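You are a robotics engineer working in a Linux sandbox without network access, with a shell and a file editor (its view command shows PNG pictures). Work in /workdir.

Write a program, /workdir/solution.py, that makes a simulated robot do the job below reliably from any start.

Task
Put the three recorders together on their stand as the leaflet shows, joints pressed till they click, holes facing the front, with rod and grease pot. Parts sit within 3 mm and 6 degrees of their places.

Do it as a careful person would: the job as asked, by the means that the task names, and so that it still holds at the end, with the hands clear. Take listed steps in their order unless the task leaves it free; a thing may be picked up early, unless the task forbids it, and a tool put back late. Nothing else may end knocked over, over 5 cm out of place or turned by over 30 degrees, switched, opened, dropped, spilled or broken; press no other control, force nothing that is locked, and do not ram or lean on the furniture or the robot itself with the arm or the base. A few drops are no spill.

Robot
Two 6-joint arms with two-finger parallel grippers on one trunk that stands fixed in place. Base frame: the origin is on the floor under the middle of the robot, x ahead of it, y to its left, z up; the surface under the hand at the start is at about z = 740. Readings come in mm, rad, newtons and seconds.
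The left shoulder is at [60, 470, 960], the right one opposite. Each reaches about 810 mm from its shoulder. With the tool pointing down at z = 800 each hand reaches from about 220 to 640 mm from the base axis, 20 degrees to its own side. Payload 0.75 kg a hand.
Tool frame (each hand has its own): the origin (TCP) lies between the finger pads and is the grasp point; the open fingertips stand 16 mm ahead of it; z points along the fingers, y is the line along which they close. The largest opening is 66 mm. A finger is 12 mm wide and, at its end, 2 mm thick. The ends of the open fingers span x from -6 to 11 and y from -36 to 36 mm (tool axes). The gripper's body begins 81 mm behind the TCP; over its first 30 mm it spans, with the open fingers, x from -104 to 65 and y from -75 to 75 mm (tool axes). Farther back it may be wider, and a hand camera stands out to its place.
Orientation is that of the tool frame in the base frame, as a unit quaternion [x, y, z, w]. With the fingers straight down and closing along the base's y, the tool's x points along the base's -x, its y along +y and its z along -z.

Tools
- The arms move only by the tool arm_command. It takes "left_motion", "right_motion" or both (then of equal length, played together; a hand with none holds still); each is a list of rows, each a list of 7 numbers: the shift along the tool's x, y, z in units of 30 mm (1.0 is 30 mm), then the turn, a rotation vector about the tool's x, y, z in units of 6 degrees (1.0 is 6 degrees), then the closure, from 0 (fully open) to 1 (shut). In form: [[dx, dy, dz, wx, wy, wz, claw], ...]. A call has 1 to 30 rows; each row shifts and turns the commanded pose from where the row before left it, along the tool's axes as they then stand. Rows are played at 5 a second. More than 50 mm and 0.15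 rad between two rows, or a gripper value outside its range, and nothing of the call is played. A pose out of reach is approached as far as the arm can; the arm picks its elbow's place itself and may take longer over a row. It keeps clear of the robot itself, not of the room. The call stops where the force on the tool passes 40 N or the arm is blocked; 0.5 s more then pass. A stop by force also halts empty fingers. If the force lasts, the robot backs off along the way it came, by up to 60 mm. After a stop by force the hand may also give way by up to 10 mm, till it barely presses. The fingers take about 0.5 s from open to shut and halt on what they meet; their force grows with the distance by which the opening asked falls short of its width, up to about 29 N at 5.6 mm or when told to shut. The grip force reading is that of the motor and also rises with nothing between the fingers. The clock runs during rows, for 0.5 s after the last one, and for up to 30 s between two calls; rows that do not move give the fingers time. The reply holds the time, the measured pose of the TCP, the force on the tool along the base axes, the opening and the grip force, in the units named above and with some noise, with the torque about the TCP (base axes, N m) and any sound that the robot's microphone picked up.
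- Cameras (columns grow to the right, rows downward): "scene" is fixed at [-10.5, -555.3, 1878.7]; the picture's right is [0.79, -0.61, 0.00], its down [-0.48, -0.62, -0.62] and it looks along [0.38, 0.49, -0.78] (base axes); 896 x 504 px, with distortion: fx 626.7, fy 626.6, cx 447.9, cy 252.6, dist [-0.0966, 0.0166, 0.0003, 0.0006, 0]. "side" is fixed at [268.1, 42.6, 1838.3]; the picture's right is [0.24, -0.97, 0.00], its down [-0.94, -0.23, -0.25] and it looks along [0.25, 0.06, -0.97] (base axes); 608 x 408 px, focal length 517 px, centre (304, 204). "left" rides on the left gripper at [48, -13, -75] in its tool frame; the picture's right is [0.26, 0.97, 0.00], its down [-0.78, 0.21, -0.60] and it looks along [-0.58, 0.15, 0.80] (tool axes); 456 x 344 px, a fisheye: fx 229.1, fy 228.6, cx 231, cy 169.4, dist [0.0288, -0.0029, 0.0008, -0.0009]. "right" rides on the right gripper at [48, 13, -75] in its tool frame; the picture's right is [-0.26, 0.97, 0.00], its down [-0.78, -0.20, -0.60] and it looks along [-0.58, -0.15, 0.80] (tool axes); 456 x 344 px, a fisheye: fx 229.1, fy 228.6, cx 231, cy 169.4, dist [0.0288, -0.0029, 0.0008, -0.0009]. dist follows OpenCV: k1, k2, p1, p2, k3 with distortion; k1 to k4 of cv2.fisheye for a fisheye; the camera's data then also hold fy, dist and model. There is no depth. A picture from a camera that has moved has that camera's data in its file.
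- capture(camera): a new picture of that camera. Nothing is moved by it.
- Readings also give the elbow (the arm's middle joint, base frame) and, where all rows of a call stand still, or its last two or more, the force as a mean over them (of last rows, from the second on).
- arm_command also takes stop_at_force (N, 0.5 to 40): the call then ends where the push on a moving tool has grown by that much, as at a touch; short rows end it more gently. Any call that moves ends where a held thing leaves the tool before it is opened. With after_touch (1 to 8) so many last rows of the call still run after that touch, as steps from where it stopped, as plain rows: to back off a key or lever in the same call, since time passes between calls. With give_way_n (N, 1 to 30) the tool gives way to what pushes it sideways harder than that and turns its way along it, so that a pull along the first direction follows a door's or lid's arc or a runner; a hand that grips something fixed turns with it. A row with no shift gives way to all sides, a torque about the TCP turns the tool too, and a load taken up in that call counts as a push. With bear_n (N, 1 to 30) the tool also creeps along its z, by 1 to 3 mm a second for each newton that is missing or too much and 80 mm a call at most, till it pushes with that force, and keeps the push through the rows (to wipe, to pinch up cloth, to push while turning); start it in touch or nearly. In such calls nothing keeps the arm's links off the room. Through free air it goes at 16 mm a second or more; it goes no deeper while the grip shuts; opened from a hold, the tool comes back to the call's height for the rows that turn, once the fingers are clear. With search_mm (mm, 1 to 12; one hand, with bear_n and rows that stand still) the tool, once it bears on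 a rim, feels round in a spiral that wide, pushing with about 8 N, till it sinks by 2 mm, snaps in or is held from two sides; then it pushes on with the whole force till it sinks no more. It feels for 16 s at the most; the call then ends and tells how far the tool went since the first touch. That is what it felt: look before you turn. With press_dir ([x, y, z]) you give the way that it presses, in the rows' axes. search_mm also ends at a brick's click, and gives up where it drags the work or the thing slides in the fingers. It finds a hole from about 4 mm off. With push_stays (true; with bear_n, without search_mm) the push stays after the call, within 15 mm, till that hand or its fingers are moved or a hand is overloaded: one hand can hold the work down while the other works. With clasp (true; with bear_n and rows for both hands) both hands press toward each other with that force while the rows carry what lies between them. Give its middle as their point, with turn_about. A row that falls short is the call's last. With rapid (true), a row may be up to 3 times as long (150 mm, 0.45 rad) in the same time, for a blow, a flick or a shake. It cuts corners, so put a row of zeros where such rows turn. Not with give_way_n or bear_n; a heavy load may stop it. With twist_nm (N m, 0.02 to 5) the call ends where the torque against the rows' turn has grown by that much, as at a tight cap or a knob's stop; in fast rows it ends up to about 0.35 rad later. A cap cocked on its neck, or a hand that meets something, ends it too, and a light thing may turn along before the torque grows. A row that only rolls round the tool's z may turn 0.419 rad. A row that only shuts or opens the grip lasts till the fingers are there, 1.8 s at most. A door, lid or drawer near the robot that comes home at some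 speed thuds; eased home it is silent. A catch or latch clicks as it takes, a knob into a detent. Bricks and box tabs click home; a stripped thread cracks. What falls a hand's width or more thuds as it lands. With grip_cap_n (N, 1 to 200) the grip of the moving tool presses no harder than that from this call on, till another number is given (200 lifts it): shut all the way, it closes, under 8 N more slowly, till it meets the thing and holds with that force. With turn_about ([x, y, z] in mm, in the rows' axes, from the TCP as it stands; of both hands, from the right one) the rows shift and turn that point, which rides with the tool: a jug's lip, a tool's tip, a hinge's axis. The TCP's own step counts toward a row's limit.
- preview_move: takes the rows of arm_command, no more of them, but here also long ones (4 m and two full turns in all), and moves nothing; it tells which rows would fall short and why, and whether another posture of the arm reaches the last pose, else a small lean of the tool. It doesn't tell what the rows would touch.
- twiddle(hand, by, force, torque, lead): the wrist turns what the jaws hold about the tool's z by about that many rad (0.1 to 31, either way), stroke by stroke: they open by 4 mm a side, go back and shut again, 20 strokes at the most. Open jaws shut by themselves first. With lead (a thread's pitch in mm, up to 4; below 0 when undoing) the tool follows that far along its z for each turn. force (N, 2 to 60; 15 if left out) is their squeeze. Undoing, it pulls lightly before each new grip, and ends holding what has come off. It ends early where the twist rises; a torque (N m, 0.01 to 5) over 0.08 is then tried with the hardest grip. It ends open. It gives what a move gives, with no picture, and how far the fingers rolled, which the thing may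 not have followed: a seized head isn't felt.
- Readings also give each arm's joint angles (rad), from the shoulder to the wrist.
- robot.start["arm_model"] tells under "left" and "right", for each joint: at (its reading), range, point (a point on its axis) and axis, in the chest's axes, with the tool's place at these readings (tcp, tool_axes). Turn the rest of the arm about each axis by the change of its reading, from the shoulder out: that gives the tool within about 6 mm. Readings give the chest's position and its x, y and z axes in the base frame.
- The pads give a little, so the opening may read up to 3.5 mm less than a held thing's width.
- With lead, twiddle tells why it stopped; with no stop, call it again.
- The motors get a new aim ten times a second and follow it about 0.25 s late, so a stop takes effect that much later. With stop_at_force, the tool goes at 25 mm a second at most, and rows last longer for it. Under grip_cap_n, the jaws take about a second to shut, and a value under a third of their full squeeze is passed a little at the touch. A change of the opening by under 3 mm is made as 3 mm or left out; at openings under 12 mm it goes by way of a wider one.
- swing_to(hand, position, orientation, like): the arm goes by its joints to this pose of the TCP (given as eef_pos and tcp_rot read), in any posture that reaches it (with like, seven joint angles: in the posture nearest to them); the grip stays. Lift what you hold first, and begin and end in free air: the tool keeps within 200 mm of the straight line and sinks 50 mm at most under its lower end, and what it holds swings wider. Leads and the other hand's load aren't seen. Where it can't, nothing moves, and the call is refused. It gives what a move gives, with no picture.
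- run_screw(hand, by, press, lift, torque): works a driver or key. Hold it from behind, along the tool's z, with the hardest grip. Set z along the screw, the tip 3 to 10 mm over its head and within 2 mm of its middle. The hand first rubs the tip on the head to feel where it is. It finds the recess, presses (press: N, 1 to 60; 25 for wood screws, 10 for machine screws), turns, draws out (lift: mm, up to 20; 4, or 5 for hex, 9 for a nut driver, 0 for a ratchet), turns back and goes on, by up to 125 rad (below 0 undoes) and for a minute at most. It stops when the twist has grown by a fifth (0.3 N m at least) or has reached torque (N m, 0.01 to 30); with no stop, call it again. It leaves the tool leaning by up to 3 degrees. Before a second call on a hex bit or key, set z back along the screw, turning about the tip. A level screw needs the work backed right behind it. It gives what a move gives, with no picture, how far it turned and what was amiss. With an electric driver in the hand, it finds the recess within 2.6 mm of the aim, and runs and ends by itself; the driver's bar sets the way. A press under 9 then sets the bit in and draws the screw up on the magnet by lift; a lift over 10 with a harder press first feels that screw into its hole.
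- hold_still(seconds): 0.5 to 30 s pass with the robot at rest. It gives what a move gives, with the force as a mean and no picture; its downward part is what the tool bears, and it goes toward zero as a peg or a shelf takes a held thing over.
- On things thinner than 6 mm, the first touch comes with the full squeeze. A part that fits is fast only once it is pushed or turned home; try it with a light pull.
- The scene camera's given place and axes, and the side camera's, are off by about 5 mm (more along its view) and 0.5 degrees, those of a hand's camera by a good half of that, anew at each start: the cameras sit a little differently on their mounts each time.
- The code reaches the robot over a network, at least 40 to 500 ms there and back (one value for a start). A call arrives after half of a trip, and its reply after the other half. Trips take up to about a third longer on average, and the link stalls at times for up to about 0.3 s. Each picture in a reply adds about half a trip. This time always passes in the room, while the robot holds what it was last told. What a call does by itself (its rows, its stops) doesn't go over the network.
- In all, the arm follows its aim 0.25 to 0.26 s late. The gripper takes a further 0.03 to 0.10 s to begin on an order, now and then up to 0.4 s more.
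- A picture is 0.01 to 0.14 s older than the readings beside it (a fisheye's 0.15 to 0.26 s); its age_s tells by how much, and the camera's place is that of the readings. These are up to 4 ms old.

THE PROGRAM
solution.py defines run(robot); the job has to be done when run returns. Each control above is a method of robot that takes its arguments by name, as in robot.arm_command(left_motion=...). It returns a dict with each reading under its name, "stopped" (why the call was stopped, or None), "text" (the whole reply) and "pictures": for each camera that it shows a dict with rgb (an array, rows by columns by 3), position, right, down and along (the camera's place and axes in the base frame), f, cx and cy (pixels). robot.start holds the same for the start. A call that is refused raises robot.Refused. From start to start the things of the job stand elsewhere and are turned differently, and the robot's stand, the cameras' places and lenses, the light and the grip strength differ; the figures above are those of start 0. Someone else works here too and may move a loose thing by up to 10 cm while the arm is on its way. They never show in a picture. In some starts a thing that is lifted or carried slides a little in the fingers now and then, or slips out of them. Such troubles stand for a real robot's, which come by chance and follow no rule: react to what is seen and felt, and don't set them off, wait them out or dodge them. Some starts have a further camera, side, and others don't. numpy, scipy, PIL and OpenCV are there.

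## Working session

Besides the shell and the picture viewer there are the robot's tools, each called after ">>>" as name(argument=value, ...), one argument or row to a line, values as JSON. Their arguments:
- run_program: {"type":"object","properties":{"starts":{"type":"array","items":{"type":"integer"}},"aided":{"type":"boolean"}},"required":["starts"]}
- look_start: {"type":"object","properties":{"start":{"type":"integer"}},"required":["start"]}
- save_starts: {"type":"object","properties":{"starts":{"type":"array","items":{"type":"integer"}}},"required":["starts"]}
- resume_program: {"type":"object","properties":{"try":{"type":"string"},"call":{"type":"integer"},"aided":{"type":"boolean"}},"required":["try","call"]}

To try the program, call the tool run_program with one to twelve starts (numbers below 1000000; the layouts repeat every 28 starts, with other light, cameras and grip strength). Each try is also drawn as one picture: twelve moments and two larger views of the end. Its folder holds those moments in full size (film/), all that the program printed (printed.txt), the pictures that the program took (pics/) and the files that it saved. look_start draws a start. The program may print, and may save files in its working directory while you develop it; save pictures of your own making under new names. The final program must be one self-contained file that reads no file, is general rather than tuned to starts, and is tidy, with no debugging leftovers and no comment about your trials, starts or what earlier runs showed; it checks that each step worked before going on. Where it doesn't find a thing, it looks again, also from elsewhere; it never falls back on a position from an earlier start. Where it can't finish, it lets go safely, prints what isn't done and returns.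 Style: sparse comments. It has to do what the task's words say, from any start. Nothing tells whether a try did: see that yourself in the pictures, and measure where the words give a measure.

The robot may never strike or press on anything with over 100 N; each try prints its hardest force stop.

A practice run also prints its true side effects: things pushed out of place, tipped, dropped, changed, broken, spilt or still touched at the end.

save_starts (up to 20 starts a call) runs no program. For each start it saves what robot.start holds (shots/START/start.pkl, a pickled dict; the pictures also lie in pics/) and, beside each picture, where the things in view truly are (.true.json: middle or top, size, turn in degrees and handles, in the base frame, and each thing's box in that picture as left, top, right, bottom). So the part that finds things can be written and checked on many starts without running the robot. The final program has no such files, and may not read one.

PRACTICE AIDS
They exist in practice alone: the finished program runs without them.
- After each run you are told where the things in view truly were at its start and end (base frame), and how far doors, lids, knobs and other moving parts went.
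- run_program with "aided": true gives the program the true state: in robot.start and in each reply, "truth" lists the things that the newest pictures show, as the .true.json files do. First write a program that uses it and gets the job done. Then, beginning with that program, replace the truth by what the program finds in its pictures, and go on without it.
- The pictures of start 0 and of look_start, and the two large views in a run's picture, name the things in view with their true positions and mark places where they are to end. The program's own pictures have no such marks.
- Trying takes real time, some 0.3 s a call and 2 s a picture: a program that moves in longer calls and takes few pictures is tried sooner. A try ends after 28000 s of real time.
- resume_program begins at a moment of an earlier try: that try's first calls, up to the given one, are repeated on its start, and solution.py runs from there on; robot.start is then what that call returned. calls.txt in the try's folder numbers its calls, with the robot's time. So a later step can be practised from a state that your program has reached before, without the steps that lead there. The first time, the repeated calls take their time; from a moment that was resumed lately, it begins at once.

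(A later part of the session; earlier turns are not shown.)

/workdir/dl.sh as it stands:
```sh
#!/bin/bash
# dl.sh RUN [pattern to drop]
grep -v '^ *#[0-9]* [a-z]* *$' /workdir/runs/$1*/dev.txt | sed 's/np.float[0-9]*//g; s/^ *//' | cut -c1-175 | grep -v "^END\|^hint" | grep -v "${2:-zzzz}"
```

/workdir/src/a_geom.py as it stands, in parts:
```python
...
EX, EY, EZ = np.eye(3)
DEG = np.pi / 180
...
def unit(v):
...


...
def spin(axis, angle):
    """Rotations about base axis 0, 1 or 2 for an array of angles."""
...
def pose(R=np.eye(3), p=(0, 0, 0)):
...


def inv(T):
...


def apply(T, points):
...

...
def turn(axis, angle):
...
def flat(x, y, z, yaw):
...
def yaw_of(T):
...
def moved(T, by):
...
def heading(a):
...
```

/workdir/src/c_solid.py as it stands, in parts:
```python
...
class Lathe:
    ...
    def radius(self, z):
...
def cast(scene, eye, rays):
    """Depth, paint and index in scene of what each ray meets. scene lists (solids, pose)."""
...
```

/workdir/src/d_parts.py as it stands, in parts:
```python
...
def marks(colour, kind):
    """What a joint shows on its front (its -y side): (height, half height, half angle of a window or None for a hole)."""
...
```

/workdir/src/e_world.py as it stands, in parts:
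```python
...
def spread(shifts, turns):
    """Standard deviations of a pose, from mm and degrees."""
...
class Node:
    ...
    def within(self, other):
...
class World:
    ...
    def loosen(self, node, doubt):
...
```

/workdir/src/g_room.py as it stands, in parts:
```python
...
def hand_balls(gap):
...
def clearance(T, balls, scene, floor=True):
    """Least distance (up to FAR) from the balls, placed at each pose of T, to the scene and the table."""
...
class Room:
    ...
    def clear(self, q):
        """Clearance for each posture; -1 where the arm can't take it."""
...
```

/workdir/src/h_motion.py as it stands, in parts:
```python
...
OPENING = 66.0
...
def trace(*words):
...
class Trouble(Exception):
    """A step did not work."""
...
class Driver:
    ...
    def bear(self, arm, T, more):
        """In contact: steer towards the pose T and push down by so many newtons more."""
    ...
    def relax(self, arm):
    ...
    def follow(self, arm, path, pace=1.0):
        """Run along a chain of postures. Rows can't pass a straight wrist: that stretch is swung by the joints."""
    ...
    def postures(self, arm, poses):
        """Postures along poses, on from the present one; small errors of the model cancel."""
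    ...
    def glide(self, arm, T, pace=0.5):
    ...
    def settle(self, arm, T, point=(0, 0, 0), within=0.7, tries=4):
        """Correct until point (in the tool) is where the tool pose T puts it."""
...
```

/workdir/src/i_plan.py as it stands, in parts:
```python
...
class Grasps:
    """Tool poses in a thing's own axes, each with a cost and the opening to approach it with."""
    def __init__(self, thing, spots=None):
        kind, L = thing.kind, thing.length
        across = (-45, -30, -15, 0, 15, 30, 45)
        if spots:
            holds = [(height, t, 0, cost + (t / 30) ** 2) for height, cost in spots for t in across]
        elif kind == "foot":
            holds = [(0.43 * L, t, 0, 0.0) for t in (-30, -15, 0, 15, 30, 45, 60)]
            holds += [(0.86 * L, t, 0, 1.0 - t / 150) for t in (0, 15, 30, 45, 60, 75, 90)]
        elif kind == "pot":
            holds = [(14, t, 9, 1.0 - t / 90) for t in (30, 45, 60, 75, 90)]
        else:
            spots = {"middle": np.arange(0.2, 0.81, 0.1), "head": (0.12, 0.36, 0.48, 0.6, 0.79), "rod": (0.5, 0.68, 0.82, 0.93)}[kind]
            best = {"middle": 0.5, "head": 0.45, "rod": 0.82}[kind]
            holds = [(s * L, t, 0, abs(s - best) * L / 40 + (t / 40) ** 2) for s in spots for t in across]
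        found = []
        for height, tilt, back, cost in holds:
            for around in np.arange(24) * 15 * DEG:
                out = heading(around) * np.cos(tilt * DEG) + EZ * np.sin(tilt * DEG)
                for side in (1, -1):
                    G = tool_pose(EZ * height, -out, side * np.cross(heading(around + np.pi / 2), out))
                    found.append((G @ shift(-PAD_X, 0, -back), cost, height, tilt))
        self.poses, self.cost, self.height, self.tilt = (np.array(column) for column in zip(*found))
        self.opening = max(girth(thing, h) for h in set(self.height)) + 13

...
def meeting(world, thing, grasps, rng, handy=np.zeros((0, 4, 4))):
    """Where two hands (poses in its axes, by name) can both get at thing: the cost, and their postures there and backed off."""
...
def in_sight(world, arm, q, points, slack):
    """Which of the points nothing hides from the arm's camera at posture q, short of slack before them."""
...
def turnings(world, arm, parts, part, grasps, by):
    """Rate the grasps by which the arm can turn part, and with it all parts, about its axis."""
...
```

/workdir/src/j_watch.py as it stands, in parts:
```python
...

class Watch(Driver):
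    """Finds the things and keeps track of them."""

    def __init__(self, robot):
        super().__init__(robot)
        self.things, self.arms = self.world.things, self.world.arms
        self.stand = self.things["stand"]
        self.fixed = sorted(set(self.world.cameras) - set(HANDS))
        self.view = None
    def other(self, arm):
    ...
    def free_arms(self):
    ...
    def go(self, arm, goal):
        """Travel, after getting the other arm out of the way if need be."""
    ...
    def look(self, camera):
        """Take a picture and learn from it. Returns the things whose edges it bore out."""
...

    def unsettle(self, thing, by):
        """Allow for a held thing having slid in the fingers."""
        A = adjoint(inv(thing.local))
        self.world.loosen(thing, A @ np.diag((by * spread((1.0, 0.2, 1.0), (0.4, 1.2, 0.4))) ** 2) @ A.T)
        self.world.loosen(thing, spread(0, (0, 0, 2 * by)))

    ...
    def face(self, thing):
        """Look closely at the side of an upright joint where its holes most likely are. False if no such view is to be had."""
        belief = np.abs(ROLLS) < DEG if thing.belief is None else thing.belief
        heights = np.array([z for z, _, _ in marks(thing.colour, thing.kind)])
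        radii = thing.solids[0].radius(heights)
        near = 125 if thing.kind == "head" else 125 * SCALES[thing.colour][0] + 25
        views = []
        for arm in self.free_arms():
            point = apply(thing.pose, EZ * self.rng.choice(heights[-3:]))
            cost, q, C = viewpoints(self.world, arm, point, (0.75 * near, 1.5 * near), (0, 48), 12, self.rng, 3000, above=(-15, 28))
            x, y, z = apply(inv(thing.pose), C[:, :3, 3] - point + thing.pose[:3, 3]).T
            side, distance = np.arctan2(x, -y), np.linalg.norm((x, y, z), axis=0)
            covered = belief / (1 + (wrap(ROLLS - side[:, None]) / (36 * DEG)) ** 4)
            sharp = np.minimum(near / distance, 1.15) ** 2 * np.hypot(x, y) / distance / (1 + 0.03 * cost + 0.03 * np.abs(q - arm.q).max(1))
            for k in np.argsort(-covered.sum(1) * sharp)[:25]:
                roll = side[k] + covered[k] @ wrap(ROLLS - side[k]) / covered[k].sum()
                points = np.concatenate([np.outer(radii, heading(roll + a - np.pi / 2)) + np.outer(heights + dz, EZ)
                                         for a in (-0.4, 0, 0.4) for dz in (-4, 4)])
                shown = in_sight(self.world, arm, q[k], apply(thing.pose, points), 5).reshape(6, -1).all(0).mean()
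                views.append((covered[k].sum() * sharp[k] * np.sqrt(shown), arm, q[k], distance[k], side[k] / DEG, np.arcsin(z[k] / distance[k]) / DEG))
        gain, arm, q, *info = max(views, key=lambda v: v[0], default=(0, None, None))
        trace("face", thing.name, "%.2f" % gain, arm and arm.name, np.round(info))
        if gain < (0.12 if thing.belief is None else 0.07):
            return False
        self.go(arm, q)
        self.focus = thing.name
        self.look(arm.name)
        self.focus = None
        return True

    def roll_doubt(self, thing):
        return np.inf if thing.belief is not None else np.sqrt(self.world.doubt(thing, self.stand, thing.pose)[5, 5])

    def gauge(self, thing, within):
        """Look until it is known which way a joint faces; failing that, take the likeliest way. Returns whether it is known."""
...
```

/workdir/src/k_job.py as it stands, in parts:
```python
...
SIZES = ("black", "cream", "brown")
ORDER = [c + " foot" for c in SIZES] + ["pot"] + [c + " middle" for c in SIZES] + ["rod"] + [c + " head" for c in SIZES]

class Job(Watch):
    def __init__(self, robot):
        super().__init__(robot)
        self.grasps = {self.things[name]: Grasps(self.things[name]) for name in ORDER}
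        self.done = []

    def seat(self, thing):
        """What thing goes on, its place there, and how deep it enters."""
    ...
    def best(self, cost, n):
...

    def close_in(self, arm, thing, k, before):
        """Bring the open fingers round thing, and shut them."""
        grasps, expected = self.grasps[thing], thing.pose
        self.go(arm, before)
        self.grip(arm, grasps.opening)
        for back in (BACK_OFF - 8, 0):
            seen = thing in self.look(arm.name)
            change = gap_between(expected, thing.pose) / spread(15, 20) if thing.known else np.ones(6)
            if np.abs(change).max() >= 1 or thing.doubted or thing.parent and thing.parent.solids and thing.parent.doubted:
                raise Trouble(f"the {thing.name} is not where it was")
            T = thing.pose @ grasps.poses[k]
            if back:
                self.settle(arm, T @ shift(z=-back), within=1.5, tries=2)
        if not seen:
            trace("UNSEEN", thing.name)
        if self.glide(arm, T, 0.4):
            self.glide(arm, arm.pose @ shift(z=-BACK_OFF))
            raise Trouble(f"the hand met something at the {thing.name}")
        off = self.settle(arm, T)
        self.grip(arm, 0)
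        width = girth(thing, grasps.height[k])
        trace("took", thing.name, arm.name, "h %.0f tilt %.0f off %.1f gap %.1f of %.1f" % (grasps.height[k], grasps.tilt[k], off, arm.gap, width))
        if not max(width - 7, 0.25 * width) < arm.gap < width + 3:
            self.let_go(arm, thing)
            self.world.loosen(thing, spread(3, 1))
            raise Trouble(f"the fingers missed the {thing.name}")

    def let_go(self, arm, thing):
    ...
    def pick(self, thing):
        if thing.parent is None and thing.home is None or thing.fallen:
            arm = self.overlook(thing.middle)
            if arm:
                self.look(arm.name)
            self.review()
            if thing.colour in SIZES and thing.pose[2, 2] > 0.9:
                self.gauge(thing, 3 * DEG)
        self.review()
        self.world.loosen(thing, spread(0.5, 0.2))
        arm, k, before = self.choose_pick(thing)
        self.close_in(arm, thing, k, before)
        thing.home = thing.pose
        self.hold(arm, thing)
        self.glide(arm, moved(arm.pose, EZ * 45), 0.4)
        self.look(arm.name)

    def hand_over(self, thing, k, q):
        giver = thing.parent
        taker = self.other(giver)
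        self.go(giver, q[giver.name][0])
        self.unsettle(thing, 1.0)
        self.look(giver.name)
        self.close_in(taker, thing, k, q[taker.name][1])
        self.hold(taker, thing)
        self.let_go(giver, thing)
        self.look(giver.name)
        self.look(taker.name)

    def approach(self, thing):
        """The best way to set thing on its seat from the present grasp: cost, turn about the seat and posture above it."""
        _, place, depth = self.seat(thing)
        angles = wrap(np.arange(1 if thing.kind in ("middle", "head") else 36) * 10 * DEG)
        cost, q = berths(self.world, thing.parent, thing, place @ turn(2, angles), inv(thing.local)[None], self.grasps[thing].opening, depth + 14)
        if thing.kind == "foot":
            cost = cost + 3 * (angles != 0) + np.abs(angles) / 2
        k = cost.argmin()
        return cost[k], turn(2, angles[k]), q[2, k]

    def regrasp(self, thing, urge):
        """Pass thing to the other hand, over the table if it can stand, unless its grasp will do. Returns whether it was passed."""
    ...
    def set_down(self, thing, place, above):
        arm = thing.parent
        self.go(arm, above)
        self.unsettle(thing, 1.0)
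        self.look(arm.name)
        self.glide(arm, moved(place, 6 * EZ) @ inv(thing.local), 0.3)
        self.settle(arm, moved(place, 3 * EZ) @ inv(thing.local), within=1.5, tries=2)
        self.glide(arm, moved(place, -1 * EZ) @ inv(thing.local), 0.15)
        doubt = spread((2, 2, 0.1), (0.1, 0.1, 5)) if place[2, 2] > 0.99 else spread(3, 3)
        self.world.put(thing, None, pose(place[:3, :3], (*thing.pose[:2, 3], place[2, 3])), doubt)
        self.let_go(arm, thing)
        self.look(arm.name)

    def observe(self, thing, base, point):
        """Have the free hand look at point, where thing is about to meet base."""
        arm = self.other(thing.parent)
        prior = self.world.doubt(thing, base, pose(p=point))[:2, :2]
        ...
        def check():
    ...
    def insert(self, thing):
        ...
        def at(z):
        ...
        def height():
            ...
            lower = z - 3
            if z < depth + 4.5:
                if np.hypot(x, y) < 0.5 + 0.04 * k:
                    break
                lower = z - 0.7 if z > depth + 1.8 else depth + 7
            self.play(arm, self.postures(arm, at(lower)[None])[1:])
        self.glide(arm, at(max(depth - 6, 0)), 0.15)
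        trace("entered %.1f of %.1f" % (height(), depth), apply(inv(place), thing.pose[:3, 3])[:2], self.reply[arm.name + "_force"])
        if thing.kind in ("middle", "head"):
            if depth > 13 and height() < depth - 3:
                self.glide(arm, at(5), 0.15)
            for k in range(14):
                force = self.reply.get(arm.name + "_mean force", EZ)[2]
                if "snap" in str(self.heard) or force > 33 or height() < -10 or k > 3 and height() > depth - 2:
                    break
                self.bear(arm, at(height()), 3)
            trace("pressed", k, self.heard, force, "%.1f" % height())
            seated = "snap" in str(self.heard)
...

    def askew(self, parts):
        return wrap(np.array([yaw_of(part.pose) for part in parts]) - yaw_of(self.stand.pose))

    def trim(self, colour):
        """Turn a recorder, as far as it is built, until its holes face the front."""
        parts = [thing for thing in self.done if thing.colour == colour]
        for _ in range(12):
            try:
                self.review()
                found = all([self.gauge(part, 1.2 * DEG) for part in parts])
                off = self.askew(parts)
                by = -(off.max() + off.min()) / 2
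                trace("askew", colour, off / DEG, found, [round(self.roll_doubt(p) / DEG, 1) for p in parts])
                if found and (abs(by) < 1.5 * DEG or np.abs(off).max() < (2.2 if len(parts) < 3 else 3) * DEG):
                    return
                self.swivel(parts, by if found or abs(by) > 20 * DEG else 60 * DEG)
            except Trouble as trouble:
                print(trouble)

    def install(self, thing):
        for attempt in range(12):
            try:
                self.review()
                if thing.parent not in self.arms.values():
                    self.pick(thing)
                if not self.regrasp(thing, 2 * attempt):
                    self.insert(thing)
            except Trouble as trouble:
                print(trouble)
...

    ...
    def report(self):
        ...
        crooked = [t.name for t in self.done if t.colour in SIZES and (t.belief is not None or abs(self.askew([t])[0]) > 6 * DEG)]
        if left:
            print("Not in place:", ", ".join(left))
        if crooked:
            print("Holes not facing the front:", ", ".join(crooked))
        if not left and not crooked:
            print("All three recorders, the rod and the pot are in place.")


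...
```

>>> resume_program(
  try="017_start13",
  call=469,
  aided=true,
)

```text
start 13: the program ran to its end; ended at 1037 s after 183 calls; force stops 0; side effects: none; picture: runs/018_start13/film.png
truly, at the start (base frame, mm): recorder stand middle [439.0, 87.0, 783.0], turned 163.0 degrees; brown foot joint middle [465.0, -367.0, 792.0], turned -96.0 degrees; cream foot joint middle [405.0, 424.0, 776.0], turned -113.0 degrees; black foot joint middle [528.0, -401.0, 767.0], turned -118.0 degrees; cleaning rod middle [547.0, -275.0, 772.0], turned -74.0 degrees; cork grease pot middle [477.0, 364.0, 750.0], turned -108.0 degrees; brown middle joint middle [517.0, -170.0, 772.0], turned -74.0 degrees; brown head joint middle [617.0, 374.0, 772.0], turned -71.0 degrees; cream middle joint middle [531.0, -223.0, 772.0], turned -74.0 degrees; cream head joint middle [661.0, 247.0, 772.0], turned -71.0 degrees; black middle joint middle [501.0, -117.0, 772.0], turned -74.0 degrees; black head joint middle [640.0, 308.0, 772.0], turned -71.0 degrees; long felted rest middle [526.0, -192.0, 756.0], turned -74.0 degrees
truly, at the end (base frame, mm): recorder stand middle [439.0, 87.0, 783.0], turned 163.0 degrees; brown foot joint middle [524.0, 61.0, 816.0], turned 161.0 degrees; cream foot joint middle [455.0, 82.0, 800.0], turned 164.0 degrees; black foot joint middle [395.0, 100.0, 791.0], turned 164.0 degrees; cleaning rod middle [334.0, 92.0, 877.0], turned 1.0 degrees; cork grease pot middle [353.0, 138.0, 774.0], turned -155.0 degrees; brown middle joint middle [523.0, 61.0, 967.0], turned 160.0 degrees; brown head joint middle [617.0, 374.0, 772.0], turned -71.0 degrees; cream middle joint middle [454.0, 82.0, 904.0], turned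 163.0 degrees; cream head joint middle [661.0, 247.0, 772.0], turned -71.0 degrees; black middle joint middle [395.0, 100.0, 869.0], turned 164.0 degrees; black head joint middle [395.0, 100.0, 963.0], turned 163.0 degrees; long felted rest middle [526.0, -193.0, 756.0], turned -74.0 degrees; short felted rest middle [639.0, 311.0, 755.0], turned -71.0 degrees; recorder leaflet middle [819.0, -44.0, 873.0], turned -93.0 degrees
```

```bash
cd /workdir; ./dl.sh 018_start13 | head -150; cat runs/018_start13/printed.txt
```

```text
ways l 2.8 l 32.3 r inf r inf r inf
took black head left h 11 tilt -15 off 0.5 gap 20.3 of 24.0
#483 left black head:137/0.9 [black head [-0.  -0.5 -0.3] tilt 90.6/90 yaw -70.2/-70.0]
#486 left black head:69/0.9 [black head [-0.   0.7 -0.2] tilt 0.9/1 yaw 161.1/163.0]
doubt [0.4  1.05] roll 0.8
#489 right black head:24/1.0 [black head [0.4 1.3 0. ] tilt 0.5/1 yaw 163.1/164.0]
doubt [0.39 0.77] roll 0.8
#491 right black head:30/1.0 [black head [0.  1.1 0.3] tilt 0.5/1 yaw 163.1/164.0]
doubt [0.38 0.71] roll 0.8
#493 right black head:25/1.0 [black head [-0.   1.   0.6] tilt 0.4/1 yaw 163.1/164.0]
doubt [0.36 0.65] roll 0.8
#495 right black head:29/0.9 [black head [-0.3  1.  -0.2] tilt 0.4/1 yaw 163.1/164.0]
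doubt [0.34 0.58] roll 0.8
h 4.428948520891595 [0.17, -0.23, 9.27]
h 3.8336195202243744 [1.48, -0.55, 10.19]
h 2.9697771355941995 [1.48, -1.03, 12.8]
[black head [0.6 0.8 0.6] tilt 2.8/6 yaw 162.4/163.0]
== checkpoint black head call 508 clock 845.0 cpu 6 [stand [-6.1 -2.1  0.2] tilt 0.0/0 yaw 162.9/163.0] [black foot [-0.9  0.5 -0.2] tilt 0.3/0 yaw 163.2/163.0] [black middle 
PUSH black head 30.60915 0.08477712404227133 left
#513 left leaflet:37/0.3
#515 left leaflet:32/0.2
took black head left h 31 tilt 0 off 1.1 gap 16.2 of 19.4
push [-0.1  0.6 -0.2] [1.55, -1.53, -0.38] 16.2 25.1 []
push [ 0.4  0.5 -0.1] [1.62, -1.28, 3.06] 16.2 25.1 []
push [-0.7  0.3 -0.4] [1.33, -1.71, 6.57] 16.2 25.0 []
push [-0.9  0.4 -0.4] [0.47, -1.29, 9.43] 16.2 25.0 []
push [-1.1  0.3 -0.5] [-0.49, -0.61, 12.71] 16.2 25.3 []
push [-0.7  0.  -0.7] [-0.63, -0.36, 16.36] 16.2 25.1 []
push [-0.8  0.2 -0.7] [-1.4, -0.42, 19.3] 16.2 25.1 []
push [-1.  -0.  -1.1] [-1.72, -0.16, 22.52] 16.0 24.4 []
push [-0.3  0.4 -1.1] [-1.09, -0.22, 23.86] 16.0 24.6 []
push [-0.3 -0.1 -1.6] [-2.05, -0.04, 27.98] 16.0 25.2 []
heard snap
push [-1.3 -0.3 -4.9] [-1.48, -1.24, 29.7] 16.0 24.8 ['snap']
push [-1.1 -0.3 -5. ] [-2.15, -0.72, 31.86] 16.0 24.6 ['snap']
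push [-1.  -1.4 -5.2] [-2.38, -1.09, 33.4] 16.2 25.2 ['snap']
push [-2.1 -1.5 -5.3] [-2.98, -1.74, 37.98] 16.2 24.3 ['snap']
['[black foot [-0.9 -0.4 -0.2] tilt 0.2/0 yaw 163.4/163.0]', '[black middle [ 0.4 -0.5  0. ] tilt 0.3/0 yaw 162.4/162.0]', '[black head [ 0.2 -2.   3.4] tilt 5.0/3 yaw 162.4/1
PUSH black head 84.40705 0.094880943561449 right
took black head right h 84 tilt 0 off 1.2 gap 15.7 of 20.3
push [-0.1  0.4  0. ] [-1.2, -1.43, 4.85] 15.7 25.6 []
push [ 1.   0.3 -0.3] [-1.33, -1.06, 8.98] 15.7 25.3 []
push [ 0.8  0.6 -0.4] [0.25, 0.42, 11.39] 15.7 25.3 []
push [ 0.2  0.4 -0.3] [0.61, 1.42, 14.06] 15.7 24.9 []
push [-0.4 -0.1 -0.4] [0.02, 0.65, 17.36] 15.7 25.5 []
push [ 0.1 -0.4 -0.6] [-0.36, 0.45, 21.0] 15.7 25.3 []
push [-0.2 -0.4 -0.7] [-1.41, -1.29, 22.98] 15.7 25.3 []
push [-0.1 -0.5 -0.8] [-1.18, -0.47, 26.47] 15.7 24.2 []
push [-0.1 -0.4 -0.8] [-1.66, -1.68, 29.05] 15.7 24.8 []
push [ 0.5 -0.2 -0.9] [-1.61, -0.86, 32.0] 15.7 24.7 []
push [-0.2  0.1 -0.9] [-1.84, -1.54, 32.8] 15.7 25.2 []
push [-1.1  0.4 -1. ] [-2.17, -1.43, 37.77] 15.7 24.8 []
['[black foot [-0.9 -0.3 -0.2] tilt 0.1/0 yaw 163.3/163.0]', '[black middle [-0.8 -0.3  0. ] tilt 0.2/0 yaw 162.4/162.0]', '[black head [-1.4 -2.4  4.2] tilt 4.9/0 yaw 162.4/1
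PUSH black head 19.1306 0.08205854390498689 left
#571 left leaflet:41/0.2 black head:130/0.2
#573 left leaflet:36/0.3 black head:146/0.3
UNSEEN black head
took black head left h 19 tilt 0 off 0.7 gap 19.5 of 23.0
push [ 0.1 -0.3 -0.3] [-1.14, 1.33, 5.5] 19.4 25.3 []
push [ 0.3 -0.6 -0.3] [-1.07, 0.86, 6.73] 19.4 25.1 []
push [ 0.1 -0.7 -0.5] [-0.07, 0.82, 10.54] 19.4 25.0 []
push [ 0.  -0.7 -0.5] [0.48, -0.54, 12.58] 19.4 25.0 []
push [-0.1 -0.7 -0.6] [0.74, -0.79, 15.24] 19.4 24.8 []
push [-0.2 -0.5 -0.7] [0.15, -0.87, 19.1] 19.4 25.7 []
push [-0.3 -0.1 -0.8] [0.28, -1.51, 21.76] 19.4 25.5 []
push [ 0.   0.9 -1. ] [0.64, -1.43, 27.14] 19.5 25.0 []
push [ 0.3  1.  -1.1] [0.07, -0.42, 28.7] 19.5 25.4 []
push [ 0.7  0.9 -2.2] [0.66, -0.71, 32.11] 19.7 24.3 []
push [ 0.9  0.8 -2.3] [0.61, -0.04, 35.35] 19.7 24.9 []
#592 left leaflet:35/0.3 black head:136/0.2
['[black foot [-0.   0.6 -0.2] tilt 0.2/0 yaw 163.8/164.0]', '[black middle [ 0.1  0.4 -0. ] tilt 0.2/0 yaw 162.9/164.0]', '[black head [-1.5 -2.5  4.2] tilt 4.8/0 yaw 162.4/1
PUSH cream middle 151.68699999999998 0.03800389935504828 right
#597 right leaflet:27/0.2
took cream middle right h 152 tilt 0 off 1.0 gap 18.4 of 18.1
push [-0.2 -0.1 -0.1] [2.5, 3.11, 0.46] 18.4 25.5 []
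push [ 0.7 -1.7  0.1] [1.89, 3.16, 3.58] 18.4 25.3 []
push [-0.6 -1.2  0.1] [1.05, 1.3, 5.99] 18.4 25.0 []
push [-0.5 -1.1  0.1] [-1.11, -1.15, 8.12] 18.4 25.2 []
push [ 0.5 -0.3 -0.2] [-1.47, -1.61, 12.28] 18.4 25.0 []
push [ 0.6 -0.1 -0.2] [-0.93, -1.55, 15.44] 18.4 25.2 []
push [ 1.3 -0.2 -0.2] [-0.19, -0.18, 17.29] 18.4 24.9 []
push [ 0.2 -0.1 -0.3] [1.06, 0.71, 22.1] 18.4 25.4 []
push [ 0.6 -0.4 -0.3] [0.81, 0.41, 24.78] 18.4 25.8 []
push [ 0.9 -0.9 -0.3] [2.17, 2.2, 27.15] 18.4 25.3 []
push [ 0.1 -1.  -3.8] [2.47, 1.82, 28.65] 18.2 24.8 []
push [ 0.6 -1.6 -3.8] [0.91, 0.2, 29.85] 18.2 25.1 []
push [ -0.3  -0.9 -15.5] [0.85, 0.13, 29.23] 17.9 25.1 []
push [  0.   -1.2 -16. ] [0.73, -0.12, 30.99] 17.9 24.9 []
push [ -0.4  -1.5 -29. ] [1.5, 0.75, 29.68] 17.6 25.4 []
#623 right black head:52/0.2
['[cream foot [-0.9  0.5 -0.5] tilt 0.2/0 yaw 162.1/164.0]', '[cream middle [ 0.1  0.6 -0.6] tilt 0.2/0 yaw 161.7/163.0]'] [stand [-5.7 -2.2  0.1] tilt 0.0/0 yaw 162.8/163.0]
PUSH brown middle 214.809 0.0614505037758165 left
took brown middle left h 215 tilt 0 off 1.7 gap 21.0 of 23.8
push [-0.5  0.4 -0.1] [3.23, -2.36, 2.17] 21.0 25.0 []
push [-0.9  0.2 -0.2] [2.69, -2.58, 4.05] 21.0 25.2 []
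push [-0.9  0.4 -0.4] [2.28, -1.95, 7.27] 21.0 25.2 []
push [-1.4 -0.1 -0.6] [1.47, -1.44, 10.03] 21.0 24.9 []
push [-0.8  0.8 -0.5] [-0.7, 0.35, 13.45] 20.8 24.9 []
push [ 0.3  0.9 -0.8] [-2.77, 2.03, 16.84] 20.8 24.3 []
push [ 0.2  0.8 -1. ] [-1.69, 0.91, 19.38] 20.8 24.7 []
push [ 0.5  0.8 -1.1] [-1.94, 1.52, 22.12] 20.8 25.0 []
push [ 0.5  0.4 -1.2] [-0.9, 0.59, 26.48] 20.8 24.9 []
push [ 0.3  0.1 -1.2] [-0.39, 0.24, 29.21] 20.8 24.4 []
push [ 0.  -0.1 -1.2] [-1.0, 0.41, 32.33] 20.8 25.0 []
push [ 0.4 -0.  -1.3] [-1.11, 1.02, 35.29] 20.8 24.7 []
['[brown foot [-1.  -0.6  0. ] tilt 0.2/0 yaw 162.0/161.0]', '[brown middle [-0.6  0.2 -1.2] tilt 0.4/0 yaw 161.3/160.0]'] [stand [-5.7 -2.2  0.1] tilt 0.0/0 yaw 162.8/163.0]
```

```bash
cd /workdir; python3 - <<'E'
p='src/k_job.py'; s=open(p).read()
def rep(a,b,n=1):
    global s
    assert s.count(a)>=1,a
    assert n==0 or s.count(a)==n,(a,s.count(a))
    s=s.replace(a,b)
rep('''        self.done = []
''','''        self.done, self.silent = [], []
''')
rep('''    def close_in(self, arm, thing, k, before):
        """Bring the open fingers round thing, and shut them."""
        grasps, expected = self.grasps[thing], thing.pose
''','''    def close_in(self, arm, thing, grasps, k, before):
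        """Bring the open fingers round thing, and shut them."""
        expected = thing.pose
''')
rep("self.close_in(arm, thing, k, before)","self.close_in(arm, thing, self.grasps[thing], k, before)")
rep("self.close_in(taker, thing, k, q[taker.name][1])","self.close_in(taker, thing, self.grasps[thing], k, q[taker.name][1])")
rep('''        self.go(arm, above)
        self.unsettle(thing, 1.5)
        self.world.loosen(self.seat(thing)[0], spread((0.3, 0.3, 0), 0))
        self.look(arm.name)
        check()
        if thing.kind in ("middle", "head") or thing.kind == "foot" and thing.belief is None and around[0, 0] == 1:
            found = self.gauge(thing, 1.4 * DEG)
            check()
''','''        self.go(arm, above)
        self.unsettle(thing, 1.5)
        self.world.loosen(self.seat(thing)[0], spread((0.3, 0.3, 0), 0))
        self.look(arm.name)
        check()
        if thing.kind in JOINED or thing.kind == "foot" and thing.belief is None and around[0, 0] == 1:
            found = self.gauge(thing, 1.4 * DEG)
            if thing.kind in JOINED and self.roll_doubt(thing) > 1.7 * DEG:
                found = self.show(thing)
                self.go(arm, above)
                self.unsettle(thing, 1.5, roll=0.3)
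                self.look(arm.name)
            check()
''')
rep('''ORDER = [''','''JOINED = ("middle", "head")
ORDER = [''')
rep('''np.arange(1 if thing.kind in ("middle", "head") else 36)''','''np.arange(1 if thing.kind in JOINED else 36)''')
a=s.index('''        if thing.kind in ("middle", "head"):
            if depth > 13'''); b=s.index("    def askew")
s=s[:a]+'''        if thing.kind in JOINED:
            if depth > 13 and height() < depth - 3:
                self.glide(arm, at(5), 0.15)
            entered = self.press(arm, at(0), 2.5, depth - 3) > 12 and height() < depth - 3 or self.clicked
        else:
            if height() > depth - 3:
                self.bear(arm, at(height()), 3)
            if height() < depth - 3:
                self.glide(arm, at(-0.5), 0.25)
                for _ in range(2):
                    if height() > 1.0:
                        self.bear(arm, at(height() - 1), 2)
            trace("lowered %.1f" % height(), self.reply[arm.name + "_force"])
            entered = height() < 3
        self.relax(arm)
        if not entered:
            self.glide(arm, moved(arm.pose, EZ * (depth + 14 - height())), 0.25)
            self.unsettle(thing, 2.0)
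            raise Trouble(f"the {thing.name} did not go in")
        self.seated(thing, self.clicked or thing.kind not in JOINED)
        self.let_go(arm, thing)
        self.look(arm.name)

    @property
    def clicked(self):
        return "snap" in str(self.heard)

    def press(self, arm, T, give, rim=np.inf):
        """Push ever harder towards the tool pose T, until a click, a firm stop or a slide past T. Returns the greatest force."""
        hardest = 0.0
        for k in range(18):
            above = arm.pose[2, 3] - T[2, 3]
            if self.clicked or hardest > FIRM or above < -give or k > 3 and above > rim:
                break
            self.bear(arm, moved(T, EZ * above), 3)
            hardest = max(hardest, self.reply.get(arm.name + "_mean force", EZ)[2])
        trace("pressed", k, self.heard, hardest, "%.1f" % above)
        return hardest

    def seated(self, thing, home):
        base, place, _ = self.seat(thing)
        roll = np.sqrt(self.world.doubt(thing, self.stand, thing.pose)[5, 5] + (2 * DEG) ** 2)
        local = flat(*apply(inv(base.pose), place[:3, 3] + EZ * (0 if home else 3)), yaw_of(inv(base.pose) @ thing.pose))
        doubt = spread((0.6, 0.6, 0.2) if base is self.stand else 0.2, 0.3) if home else spread((0.4, 0.4, 1), 2)
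        self.world.put(thing, base, local, np.r_[doubt[:5], roll])
        self.world.loosen(self.stand, spread((0.3, 0.3, 0), (0, 0, 0.1)))
        if base is not self.stand:
            self.world.loosen(self.things[thing.colour + " foot"], spread((0.5, 0.5, 0), (0.3, 0.3, 2)))
        if home:
            self.done.append(thing)

    def built(self, colour):
        return [thing for thing in self.things.values() if thing.colour == colour and thing.within(self.stand)]

    def choose_turn(self, parts, choices, by):
        """The best way for a free hand to take one of the choices (part: grasps) and turn it: cost, arm, part, grasp, posture."""
        ways = []
        for arm in self.free_arms():
            for part, grasps in choices.items():
                cost, q = turnings(self.world, arm, parts, part, grasps, by)
                ways += [(cost[k], arm, part, k, q[k]) for k in self.best(cost, 1)]
        if not ways:
            return np.inf, None, None, None, None
        return min(ways, key=lambda way: way[0])

    def drive_home(self, thing):
        """Take a joint that has not clicked yet above a shoulder, where the fingers can't slide far, and press again."""
        spots = [(thing.length - 2, 0)] if thing.kind == "middle" else [(s * thing.length, c) for s, c in ((0.33, 0), (0.22, 1), (0.91, 2))]
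        grasps = Grasps(thing, spots)
        _, arm, _, k, before = self.choose_turn(self.built(thing.colour), {thing: grasps}, 0)
        if arm is None:
            raise Trouble(f"no hand can press the {thing.name}")
        self.heard.clear()
        self.close_in(arm, thing, grasps, k, before)
        place = self.seat(thing)[1]
        try:
            firm = self.press(arm, place @ turn(2, yaw_of(inv(place) @ thing.pose)) @ grasps.poses[k], 14) > FIRM
            if firm and not self.clicked:
                self.silent.append(thing)
            self.seated(thing, self.clicked or self.silent.count(thing) > 1)
            self.relax(arm)
        finally:
            self.let_go(arm, thing)
        self.look(arm.name)

    def swivel(self, parts, by):
        """Turn what stands on a peg, as far towards by as a hand can in one go."""
        for by in [by / n for n in (1, 2, 4) if n == 1 or abs(by / n) > 10 * DEG]:
            cost, arm, part, k, q = self.choose_turn(parts, {part: self.grasps[part] for part in parts}, by)
            if cost < 9:
                break
        trace("swivel", part and part.name, "by %.1f cost %.1f" % (by / DEG, cost))
        if arm is None:
            raise Trouble(f"no hand can turn the {parts[0].name}")
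        self.close_in(arm, part, self.grasps[part], k, q)
        before, axis = arm.pose, pose(p=parts[0].pose[:3, 3])
        poses = axis @ turn(2, np.linspace(0, by, int(abs(by) / 0.05) + 2)) @ inv(axis) @ before
        try:
            self.follow(arm, self.postures(arm, poses), 0.4)
            self.settle(arm, poses[-1], within=0.5, tries=2)
        finally:
            turned = yaw_of(arm.pose @ inv(before))
            trace("turned %.1f" % (turned / DEG))
            parts[0].local = parts[0].local @ turn(2, turned)
            self.world.loosen(parts[0], spread((0.6, 0.6, 0), (0.1, 0.1, 2 + abs(turned))))
            self.let_go(arm, part)
        self.look(arm.name)

'''+s[b:]
rep('''        parts = [thing for thing in self.done if thing.colour == colour]
''','''        parts = self.built(colour)
''')
rep('''                if thing.parent not in self.arms.values():
                    self.pick(thing)
                if not self.regrasp(thing, 2 * attempt):
                    self.insert(thing)
''','''                if thing.within(self.stand):
                    self.drive_home(thing)
                else:
                    if thing.parent not in self.arms.values():
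                        self.pick(thing)
                    if not self.regrasp(thing, 2 * attempt):
                        self.insert(thing)
''')
rep('''JOINED = ("middle", "head")
''','''JOINED = ("middle", "head")
FIRM = 33.0
''')
rep('''        if left:
            print("Not in''','''        silent = [t.name for t in self.done if self.silent.count(t) > 1]
        if silent:
            print("Pressed firmly, but no click heard:", ", ".join(silent))
        if left:
            print("Not in''')
rep("if not left and not crooked:","if not (left or crooked or silent):")
open(p,'w').write(s)

p='src/i_plan.py'; s=open(p).read()
rep('''            holds = [(s * L, t, 0, abs(s - best) * L / 40 + (t / 40) ** 2) for s in spots for t in across]''',
'''            holds = [(s * L, t, 0, abs(s - best) * L / 40 + 2 * (s < 0.15) + (t / 40) ** 2) for s in spots for t in across]''')
open(p,'w').write(s)

p='src/j_watch.py'; s=open(p).read()
rep('''    def unsettle(self, thing, by):''','''    def unsettle(self, thing, by, roll=2.0):''')
rep("spread(0, (0, 0, 2 * by))","spread(0, (0, 0, roll * by))")
rep('''    def roll_doubt(self, thing):''','''    def show(self, thing):
        """Hold a joint up to the other hand's camera, in free air, to see which way it faces."""
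        holder, n = thing.parent, 500
        arm, held = self.other(holder), inv(thing.local)
        scene = [(solids, inv(thing.pose) @ T) for solids, T in holder.scene()[:3]] + [(thing.solids, np.eye(4))]
        for _ in range(4):
            points = mark_points(thing, 0)
            side, rise, around, distance = self.rng.uniform((-0.8, -0.8, -np.pi, 0.8), (0.8, 0.8, np.pi, 1.4), (n, 4)).T
            facing = spin(2, side - np.pi / 2) @ spin(1, -np.pi / 2 - rise) @ spin(2, around)
            eyes = points[-1] * EZ - facing[:, :, 2] * distance[:, None] * reading_distance(thing)
            G = pose(facing, eyes) @ turn(0, -12 * DEG) @ inv(self.world.cameras[arm.name].local)
            gain = (clearance(G, hand_balls(OPENING), scene, floor=False) > 15) * np.cos(side) * np.cos(rise) / distance ** 2
            for k in np.flatnonzero(gain):
                gain[k] *= (cast(scene, eyes[k], unit(points - eyes[k]))[0] > np.linalg.norm(points - eyes[k], axis=1) - 5).reshape(6, -1).all(0).mean()
            for k in np.argsort(-gain)[:8]:
                q = meeting(self.world, thing, {holder.name: held, arm.name: G[k]}, self.rng)[1] if gain[k] else None
                if q:
                    trace("show", thing.name, "%.2f" % gain[k], np.round([side[k] / DEG, rise[k] / DEG]))
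                    self.go(holder, q[holder.name][0])
                    self.go(arm, q[arm.name][0])
                    self.unsettle(thing, 0.7)
                    self.look(holder.name)
                    self.focus = thing.name
                    self.look(arm.name)
                    self.focus = None
                    break
            if self.gauge(thing, 1.4 * DEG) and self.roll_doubt(thing) < 1.7 * DEG:
                break
        return thing.belief is None

    def roll_doubt(self, thing):''')
rep('''        heights = np.array([z for z, _, _ in marks(thing.colour, thing.kind)])
        radii = thing.solids[0].radius(heights)
        near = 125 if thing.kind == "head" else 125 * SCALES[thing.colour][0] + 25
        views = []
''','''        near, views = reading_distance(thing), []
''')
rep('''            point = apply(thing.pose, EZ * self.rng.choice(heights[-3:]))''','''            point = apply(thing.pose, EZ * self.rng.choice([z for z, _, _ in marks(thing.colour, thing.kind)[-3:]]))''')
rep('''                points = np.concatenate([np.outer(radii, heading(roll + a - np.pi / 2)) + np.outer(heights + dz, EZ)
                                         for a in (-0.4, 0, 0.4) for dz in (-4, 4)])
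                shown = in_sight(self.world, arm, q[k], apply(thing.pose, points), 5).reshape(6, -1).all(0).mean()
''','''                shown = in_sight(self.world, arm, q[k], apply(thing.pose, mark_points(thing, roll)), 5).reshape(6, -1).all(0).mean()
''')
rep('''class Watch(Driver):''','''def reading_distance(thing):
    return 125 if thing.kind == "head" else 125 * SCALES[thing.colour][0] + 25


def mark_points(thing, roll):
    """Six points round each of a joint's marks, if it is turned by roll."""
    heights = np.array([z for z, _, _ in marks(thing.colour, thing.kind)])
    radii = thing.solids[0].radius(heights)
    return np.concatenate([np.outer(radii, heading(roll + a - np.pi / 2)) + np.outer(heights + dz, EZ)
                           for a in (-0.4, 0, 0.4) for dz in (-4, 4)])


class Watch(Driver):''')
rep("eyes = points[-1] * EZ - facing","eyes = points[:, 2].mean() * EZ - facing")
open(p,'w').write(s)
E
cat src/a_geom.py | sed -n 1,148p; cat src/b_kin.py
```

```text
import cv2
import numpy as np
from scipy.spatial.transform import Rotation

EX, EY, EZ = np.eye(3)
DEG = np.pi / 180
HANDS = ("left", "right")


# ---------------------------------------------------------------- geometry

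def unit(v):
    v = np.asarray(v, float)
    return v / np.maximum(np.linalg.norm(v, axis=-1, keepdims=True), 1e-12)


def wrap(a):
    return (a + np.pi) % (2 * np.pi) - np.pi


def rot(v):
    return cv2.Rodrigues(np.asarray(v, float))[0]


def rotvec(R):
    return Rotation.from_matrix(R).as_rotvec()


def spin(axis, angle):
    """Rotations about base axis 0, 1 or 2 for an array of angles."""
    i, j = (axis + 1) % 3, (axis + 2) % 3
    R = np.zeros(np.shape(angle) + (3, 3))
    R[..., axis, axis] = 1
    R[..., i, i] = R[..., j, j] = np.cos(angle)
    R[..., j, i] = np.sin(angle)
    R[..., i, j] = -R[..., j, i]
    return R


def pose(R=np.eye(3), p=(0, 0, 0)):
    T = np.zeros(np.broadcast_shapes(np.shape(R)[:-2], np.shape(p)[:-1]) + (4, 4))
    T[..., :3, :3], T[..., :3, 3], T[..., 3, 3] = R, p, 1
    return T


def inv(T):
    R = np.swapaxes(T[..., :3, :3], -1, -2)
    return pose(R, -(R @ T[..., :3, 3:])[..., 0])


def apply(T, points):
    points = np.asarray(points, float)
    return points @ np.swapaxes(T[..., :3, :3], -1, -2) + (T[..., None, :3, 3] if points.ndim > 1 else T[..., :3, 3])


def adjoint(T):
    """Takes a small motion (shift, turn) from the axes of T to those of its parent."""
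    R = T[:3, :3]
    return np.block([[R, np.cross(T[:3, 3], R.T).T], [0 * R, R]])


def shift(x=0.0, y=0.0, z=0.0):
    return pose(p=(x, y, z))


def turn(axis, angle):
    return pose(spin(axis, angle))


def flat(x, y, z, yaw):
    return pose(spin(2, yaw), np.stack(np.broadcast_arrays(x, y, z), -1))


def yaw_of(T):
    return np.arctan2(T[1, 0] - T[0, 1], T[0, 0] + T[1, 1])


def moved(T, by):
    return pose(T[..., :3, :3], T[..., :3, 3] + by)


def twist(v):
    return pose(rot(v[3:]), v[:3])


def gap_between(A, B):
    """Shift and turn, in the axes of A, that take A to B."""
    D = inv(A) @ B
    return np.r_[D[:3, 3], rotvec(D[:3, :3])]


def tool_pose(p, z, x):
    z = unit(z)
    x = unit(np.asarray(x, float) - z * np.dot(x, z))
    return pose(np.c_[x, np.cross(z, x), z], p)


def heading(a):
    return np.stack([np.cos(a), np.sin(a), 0 * a], -1)


class Lens:
    """Projection between camera axes (right, down, along) and pixels."""

    def __init__(self, picture):
        self.f = np.array([picture["f"], picture.get("fy", picture["f"])], float)
        self.c = np.array([picture["cx"], picture["cy"]], float)
        self.fisheye = picture.get("model") == "fisheye"
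        self.dist = np.zeros(5)
        given = picture.get("dist")
        if given is not None:
            self.dist[:len(given)] = given
        self.size = np.array(picture["rgb"].shape[1::-1])

    def project(self, P):
        x, y, z = P[..., 0], P[..., 1], P[..., 2]
        k = self.dist
        if self.fisheye:
            r = np.maximum(np.hypot(x, y), 1e-9)
            t = np.arctan2(r, z)
            t2 = np.minimum(t * t, 2.0)
            s = t * (1 + t2 * (k[0] + t2 * (k[1] + t2 * (k[2] + t2 * k[3])))) / r
            u, v = x * s, y * s
        else:
            z = np.maximum(z, 1.0)
            x, y = x / z, y / z
            r2 = np.minimum(x * x + y * y, 2.5)
            s = 1 + r2 * (k[0] + r2 * (k[1] + r2 * k[4]))
            u = x * s + 2 * k[2] * x * y + k[3] * (r2 + 2 * x * x)
            v = y * s + k[2] * (r2 + 2 * y * y) + 2 * k[3] * x * y
        return np.stack([u, v], -1) * self.f + self.c

    def rays(self, pixels):
        pixels = np.asarray(pixels, float)
        m = (pixels - self.c) / self.f
        for _ in range(8):
            if self.fisheye:
                t = np.maximum(np.linalg.norm(m, axis=-1, keepdims=True), 1e-9)
                d = np.concatenate([m / t * np.sin(t), np.cos(t)], -1)
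            else:
                d = np.concatenate([m, np.ones(m.shape[:-1] + (1,))], -1)
            m = m + (pixels - self.project(d * 100)) / self.f
        return unit(d)


def picture_pose(picture):
    axes = np.c_[picture["right"], picture["down"], picture["along"]]
    return pose(Rotation.from_matrix(axes).as_matrix(), picture["position"])
from a_geom import *

# ---------------------------------------------------------------- kinematics

JOINTS = [0, 1, 3, 4, 5, 6]


class Chain:
    """Forward and inverse kinematics of one arm for arrays of postures, with its calibration."""

    def __init__(self, start, hand):
        model = start["arm_model"][hand]
        chest = pose(np.array(start["chest axes"], float).T, start["chest position"])
        points = apply(chest, np.array(model["point"])[JOINTS])
        self.sign = np.array([-1, 1, 1, -1, 1, -1.0]) if hand == "left" else np.ones(6)
        self.limits = np.array(model["range"])[JOINTS]
        self.base = pose(p=points[1])
        self.offset = np.zeros(6)
        self.upper = np.linalg.norm(points[2] - points[1])
        self.fore = np.linalg.norm(points[4] - points[2])
        self.hand = np.linalg.norm(apply(chest, model["tcp"]) - points[4])
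        d = points[2] - points[1]
        self.bend = np.arctan2(np.hypot(d[0], d[1]), d[2]) - model["at"][1]

    def links(self, q):
        """Poses of the upper arm, the forearm, the wrist and the tool, each with z along it."""
        a = np.moveaxis((q + self.offset) * self.sign, -1, 0)
        upper = self.base @ pose(spin(2, a[0]) @ spin(1, a[1] + self.bend))
        fore = upper @ pose(spin(1, a[2] - self.bend), EZ * self.upper)
        wrist = fore @ pose(spin(2, a[3]), EZ * self.fore)
        return upper, fore, wrist, wrist @ pose(spin(1, a[4]) @ spin(2, a[5])) @ shift(z=self.hand)

    def forward(self, q):
        return self.links(q)[3]

    def axes(self, q):
        """A point on each joint's axis, and its direction."""
        upper, fore, wrist, tool = self.links(q)
        points = [T[:3, 3] for T in (upper, upper, fore, wrist, wrist, wrist)]
        along = [self.base[:3, 2], upper[:3, 1], fore[:3, 1], fore[:3, 2], wrist[:3, 1], tool[:3, 2]]
        return np.array(points), np.array(along) * self.sign[:, None]

    def jacobian(self, q, about):
        points, along = self.axes(q)
        return np.r_[np.cross(along, about - points).T, along.T]

    def weight(self, q):
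        """Torque of the arm's own weight about each joint, in N m."""
        upper, fore, wrist, tool = self.links(q)
        masses = ((0.8, upper, (0, 0, 150), 2), (0.55, fore, (0, 0, 165), 4), (0.9, tool, (-12, 0, -115), 6))
        return sum(-0.00981 * mass * self.jacobian(q, apply(T, at))[2] * (np.arange(6) < n) for mass, T, at, n in masses)

    def inverse(self, T):
        """The two postures (elbow up, wrist bent either way) for each pose; nan where it is out of reach."""
        T = inv(self.base) @ T
        w = T[..., :3, 3] - T[..., :3, 2] * self.hand
        d = np.linalg.norm(w, axis=-1)
        d = np.where((d > 100) & (d < self.upper + self.fore - 0.01), d, np.nan)
        line = np.arctan2(np.hypot(w[..., 0], w[..., 1]), w[..., 2])
        a0 = np.arctan2(w[..., 1], w[..., 0])
        a1 = line - np.arccos((d * d + self.upper ** 2 - self.fore ** 2) / (2 * d * self.upper)) - self.bend
        a12 = line + np.arccos((d * d + self.fore ** 2 - self.upper ** 2) / (2 * d * self.fore))
        M = spin(1, -a12) @ spin(2, -a0) @ T[..., :3, :3]
        found = [np.stack([a0, a1, a12 - a1, np.arctan2(s * M[..., 1, 2], s * M[..., 0, 2]),
                           s * np.arccos(np.clip(M[..., 2, 2], -1, 1)),
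                           np.arctan2(s * M[..., 2, 1], -s * M[..., 2, 0])], -1) for s in (1, -1)]
        return np.array(found) * self.sign - self.offset

    def slack(self, q):
        """How far a posture is from the nearest end of a joint's range."""
        return np.nan_to_num(np.minimum(q - self.limits[:, 0], self.limits[:, 1] - q).min(-1), nan=-1.0)

    def nearest(self, T, q):
        a, b = self.inverse(T)
        return np.where((np.abs(a - q).sum(-1) < np.abs(b - q).sum(-1))[..., None], a, b)
```

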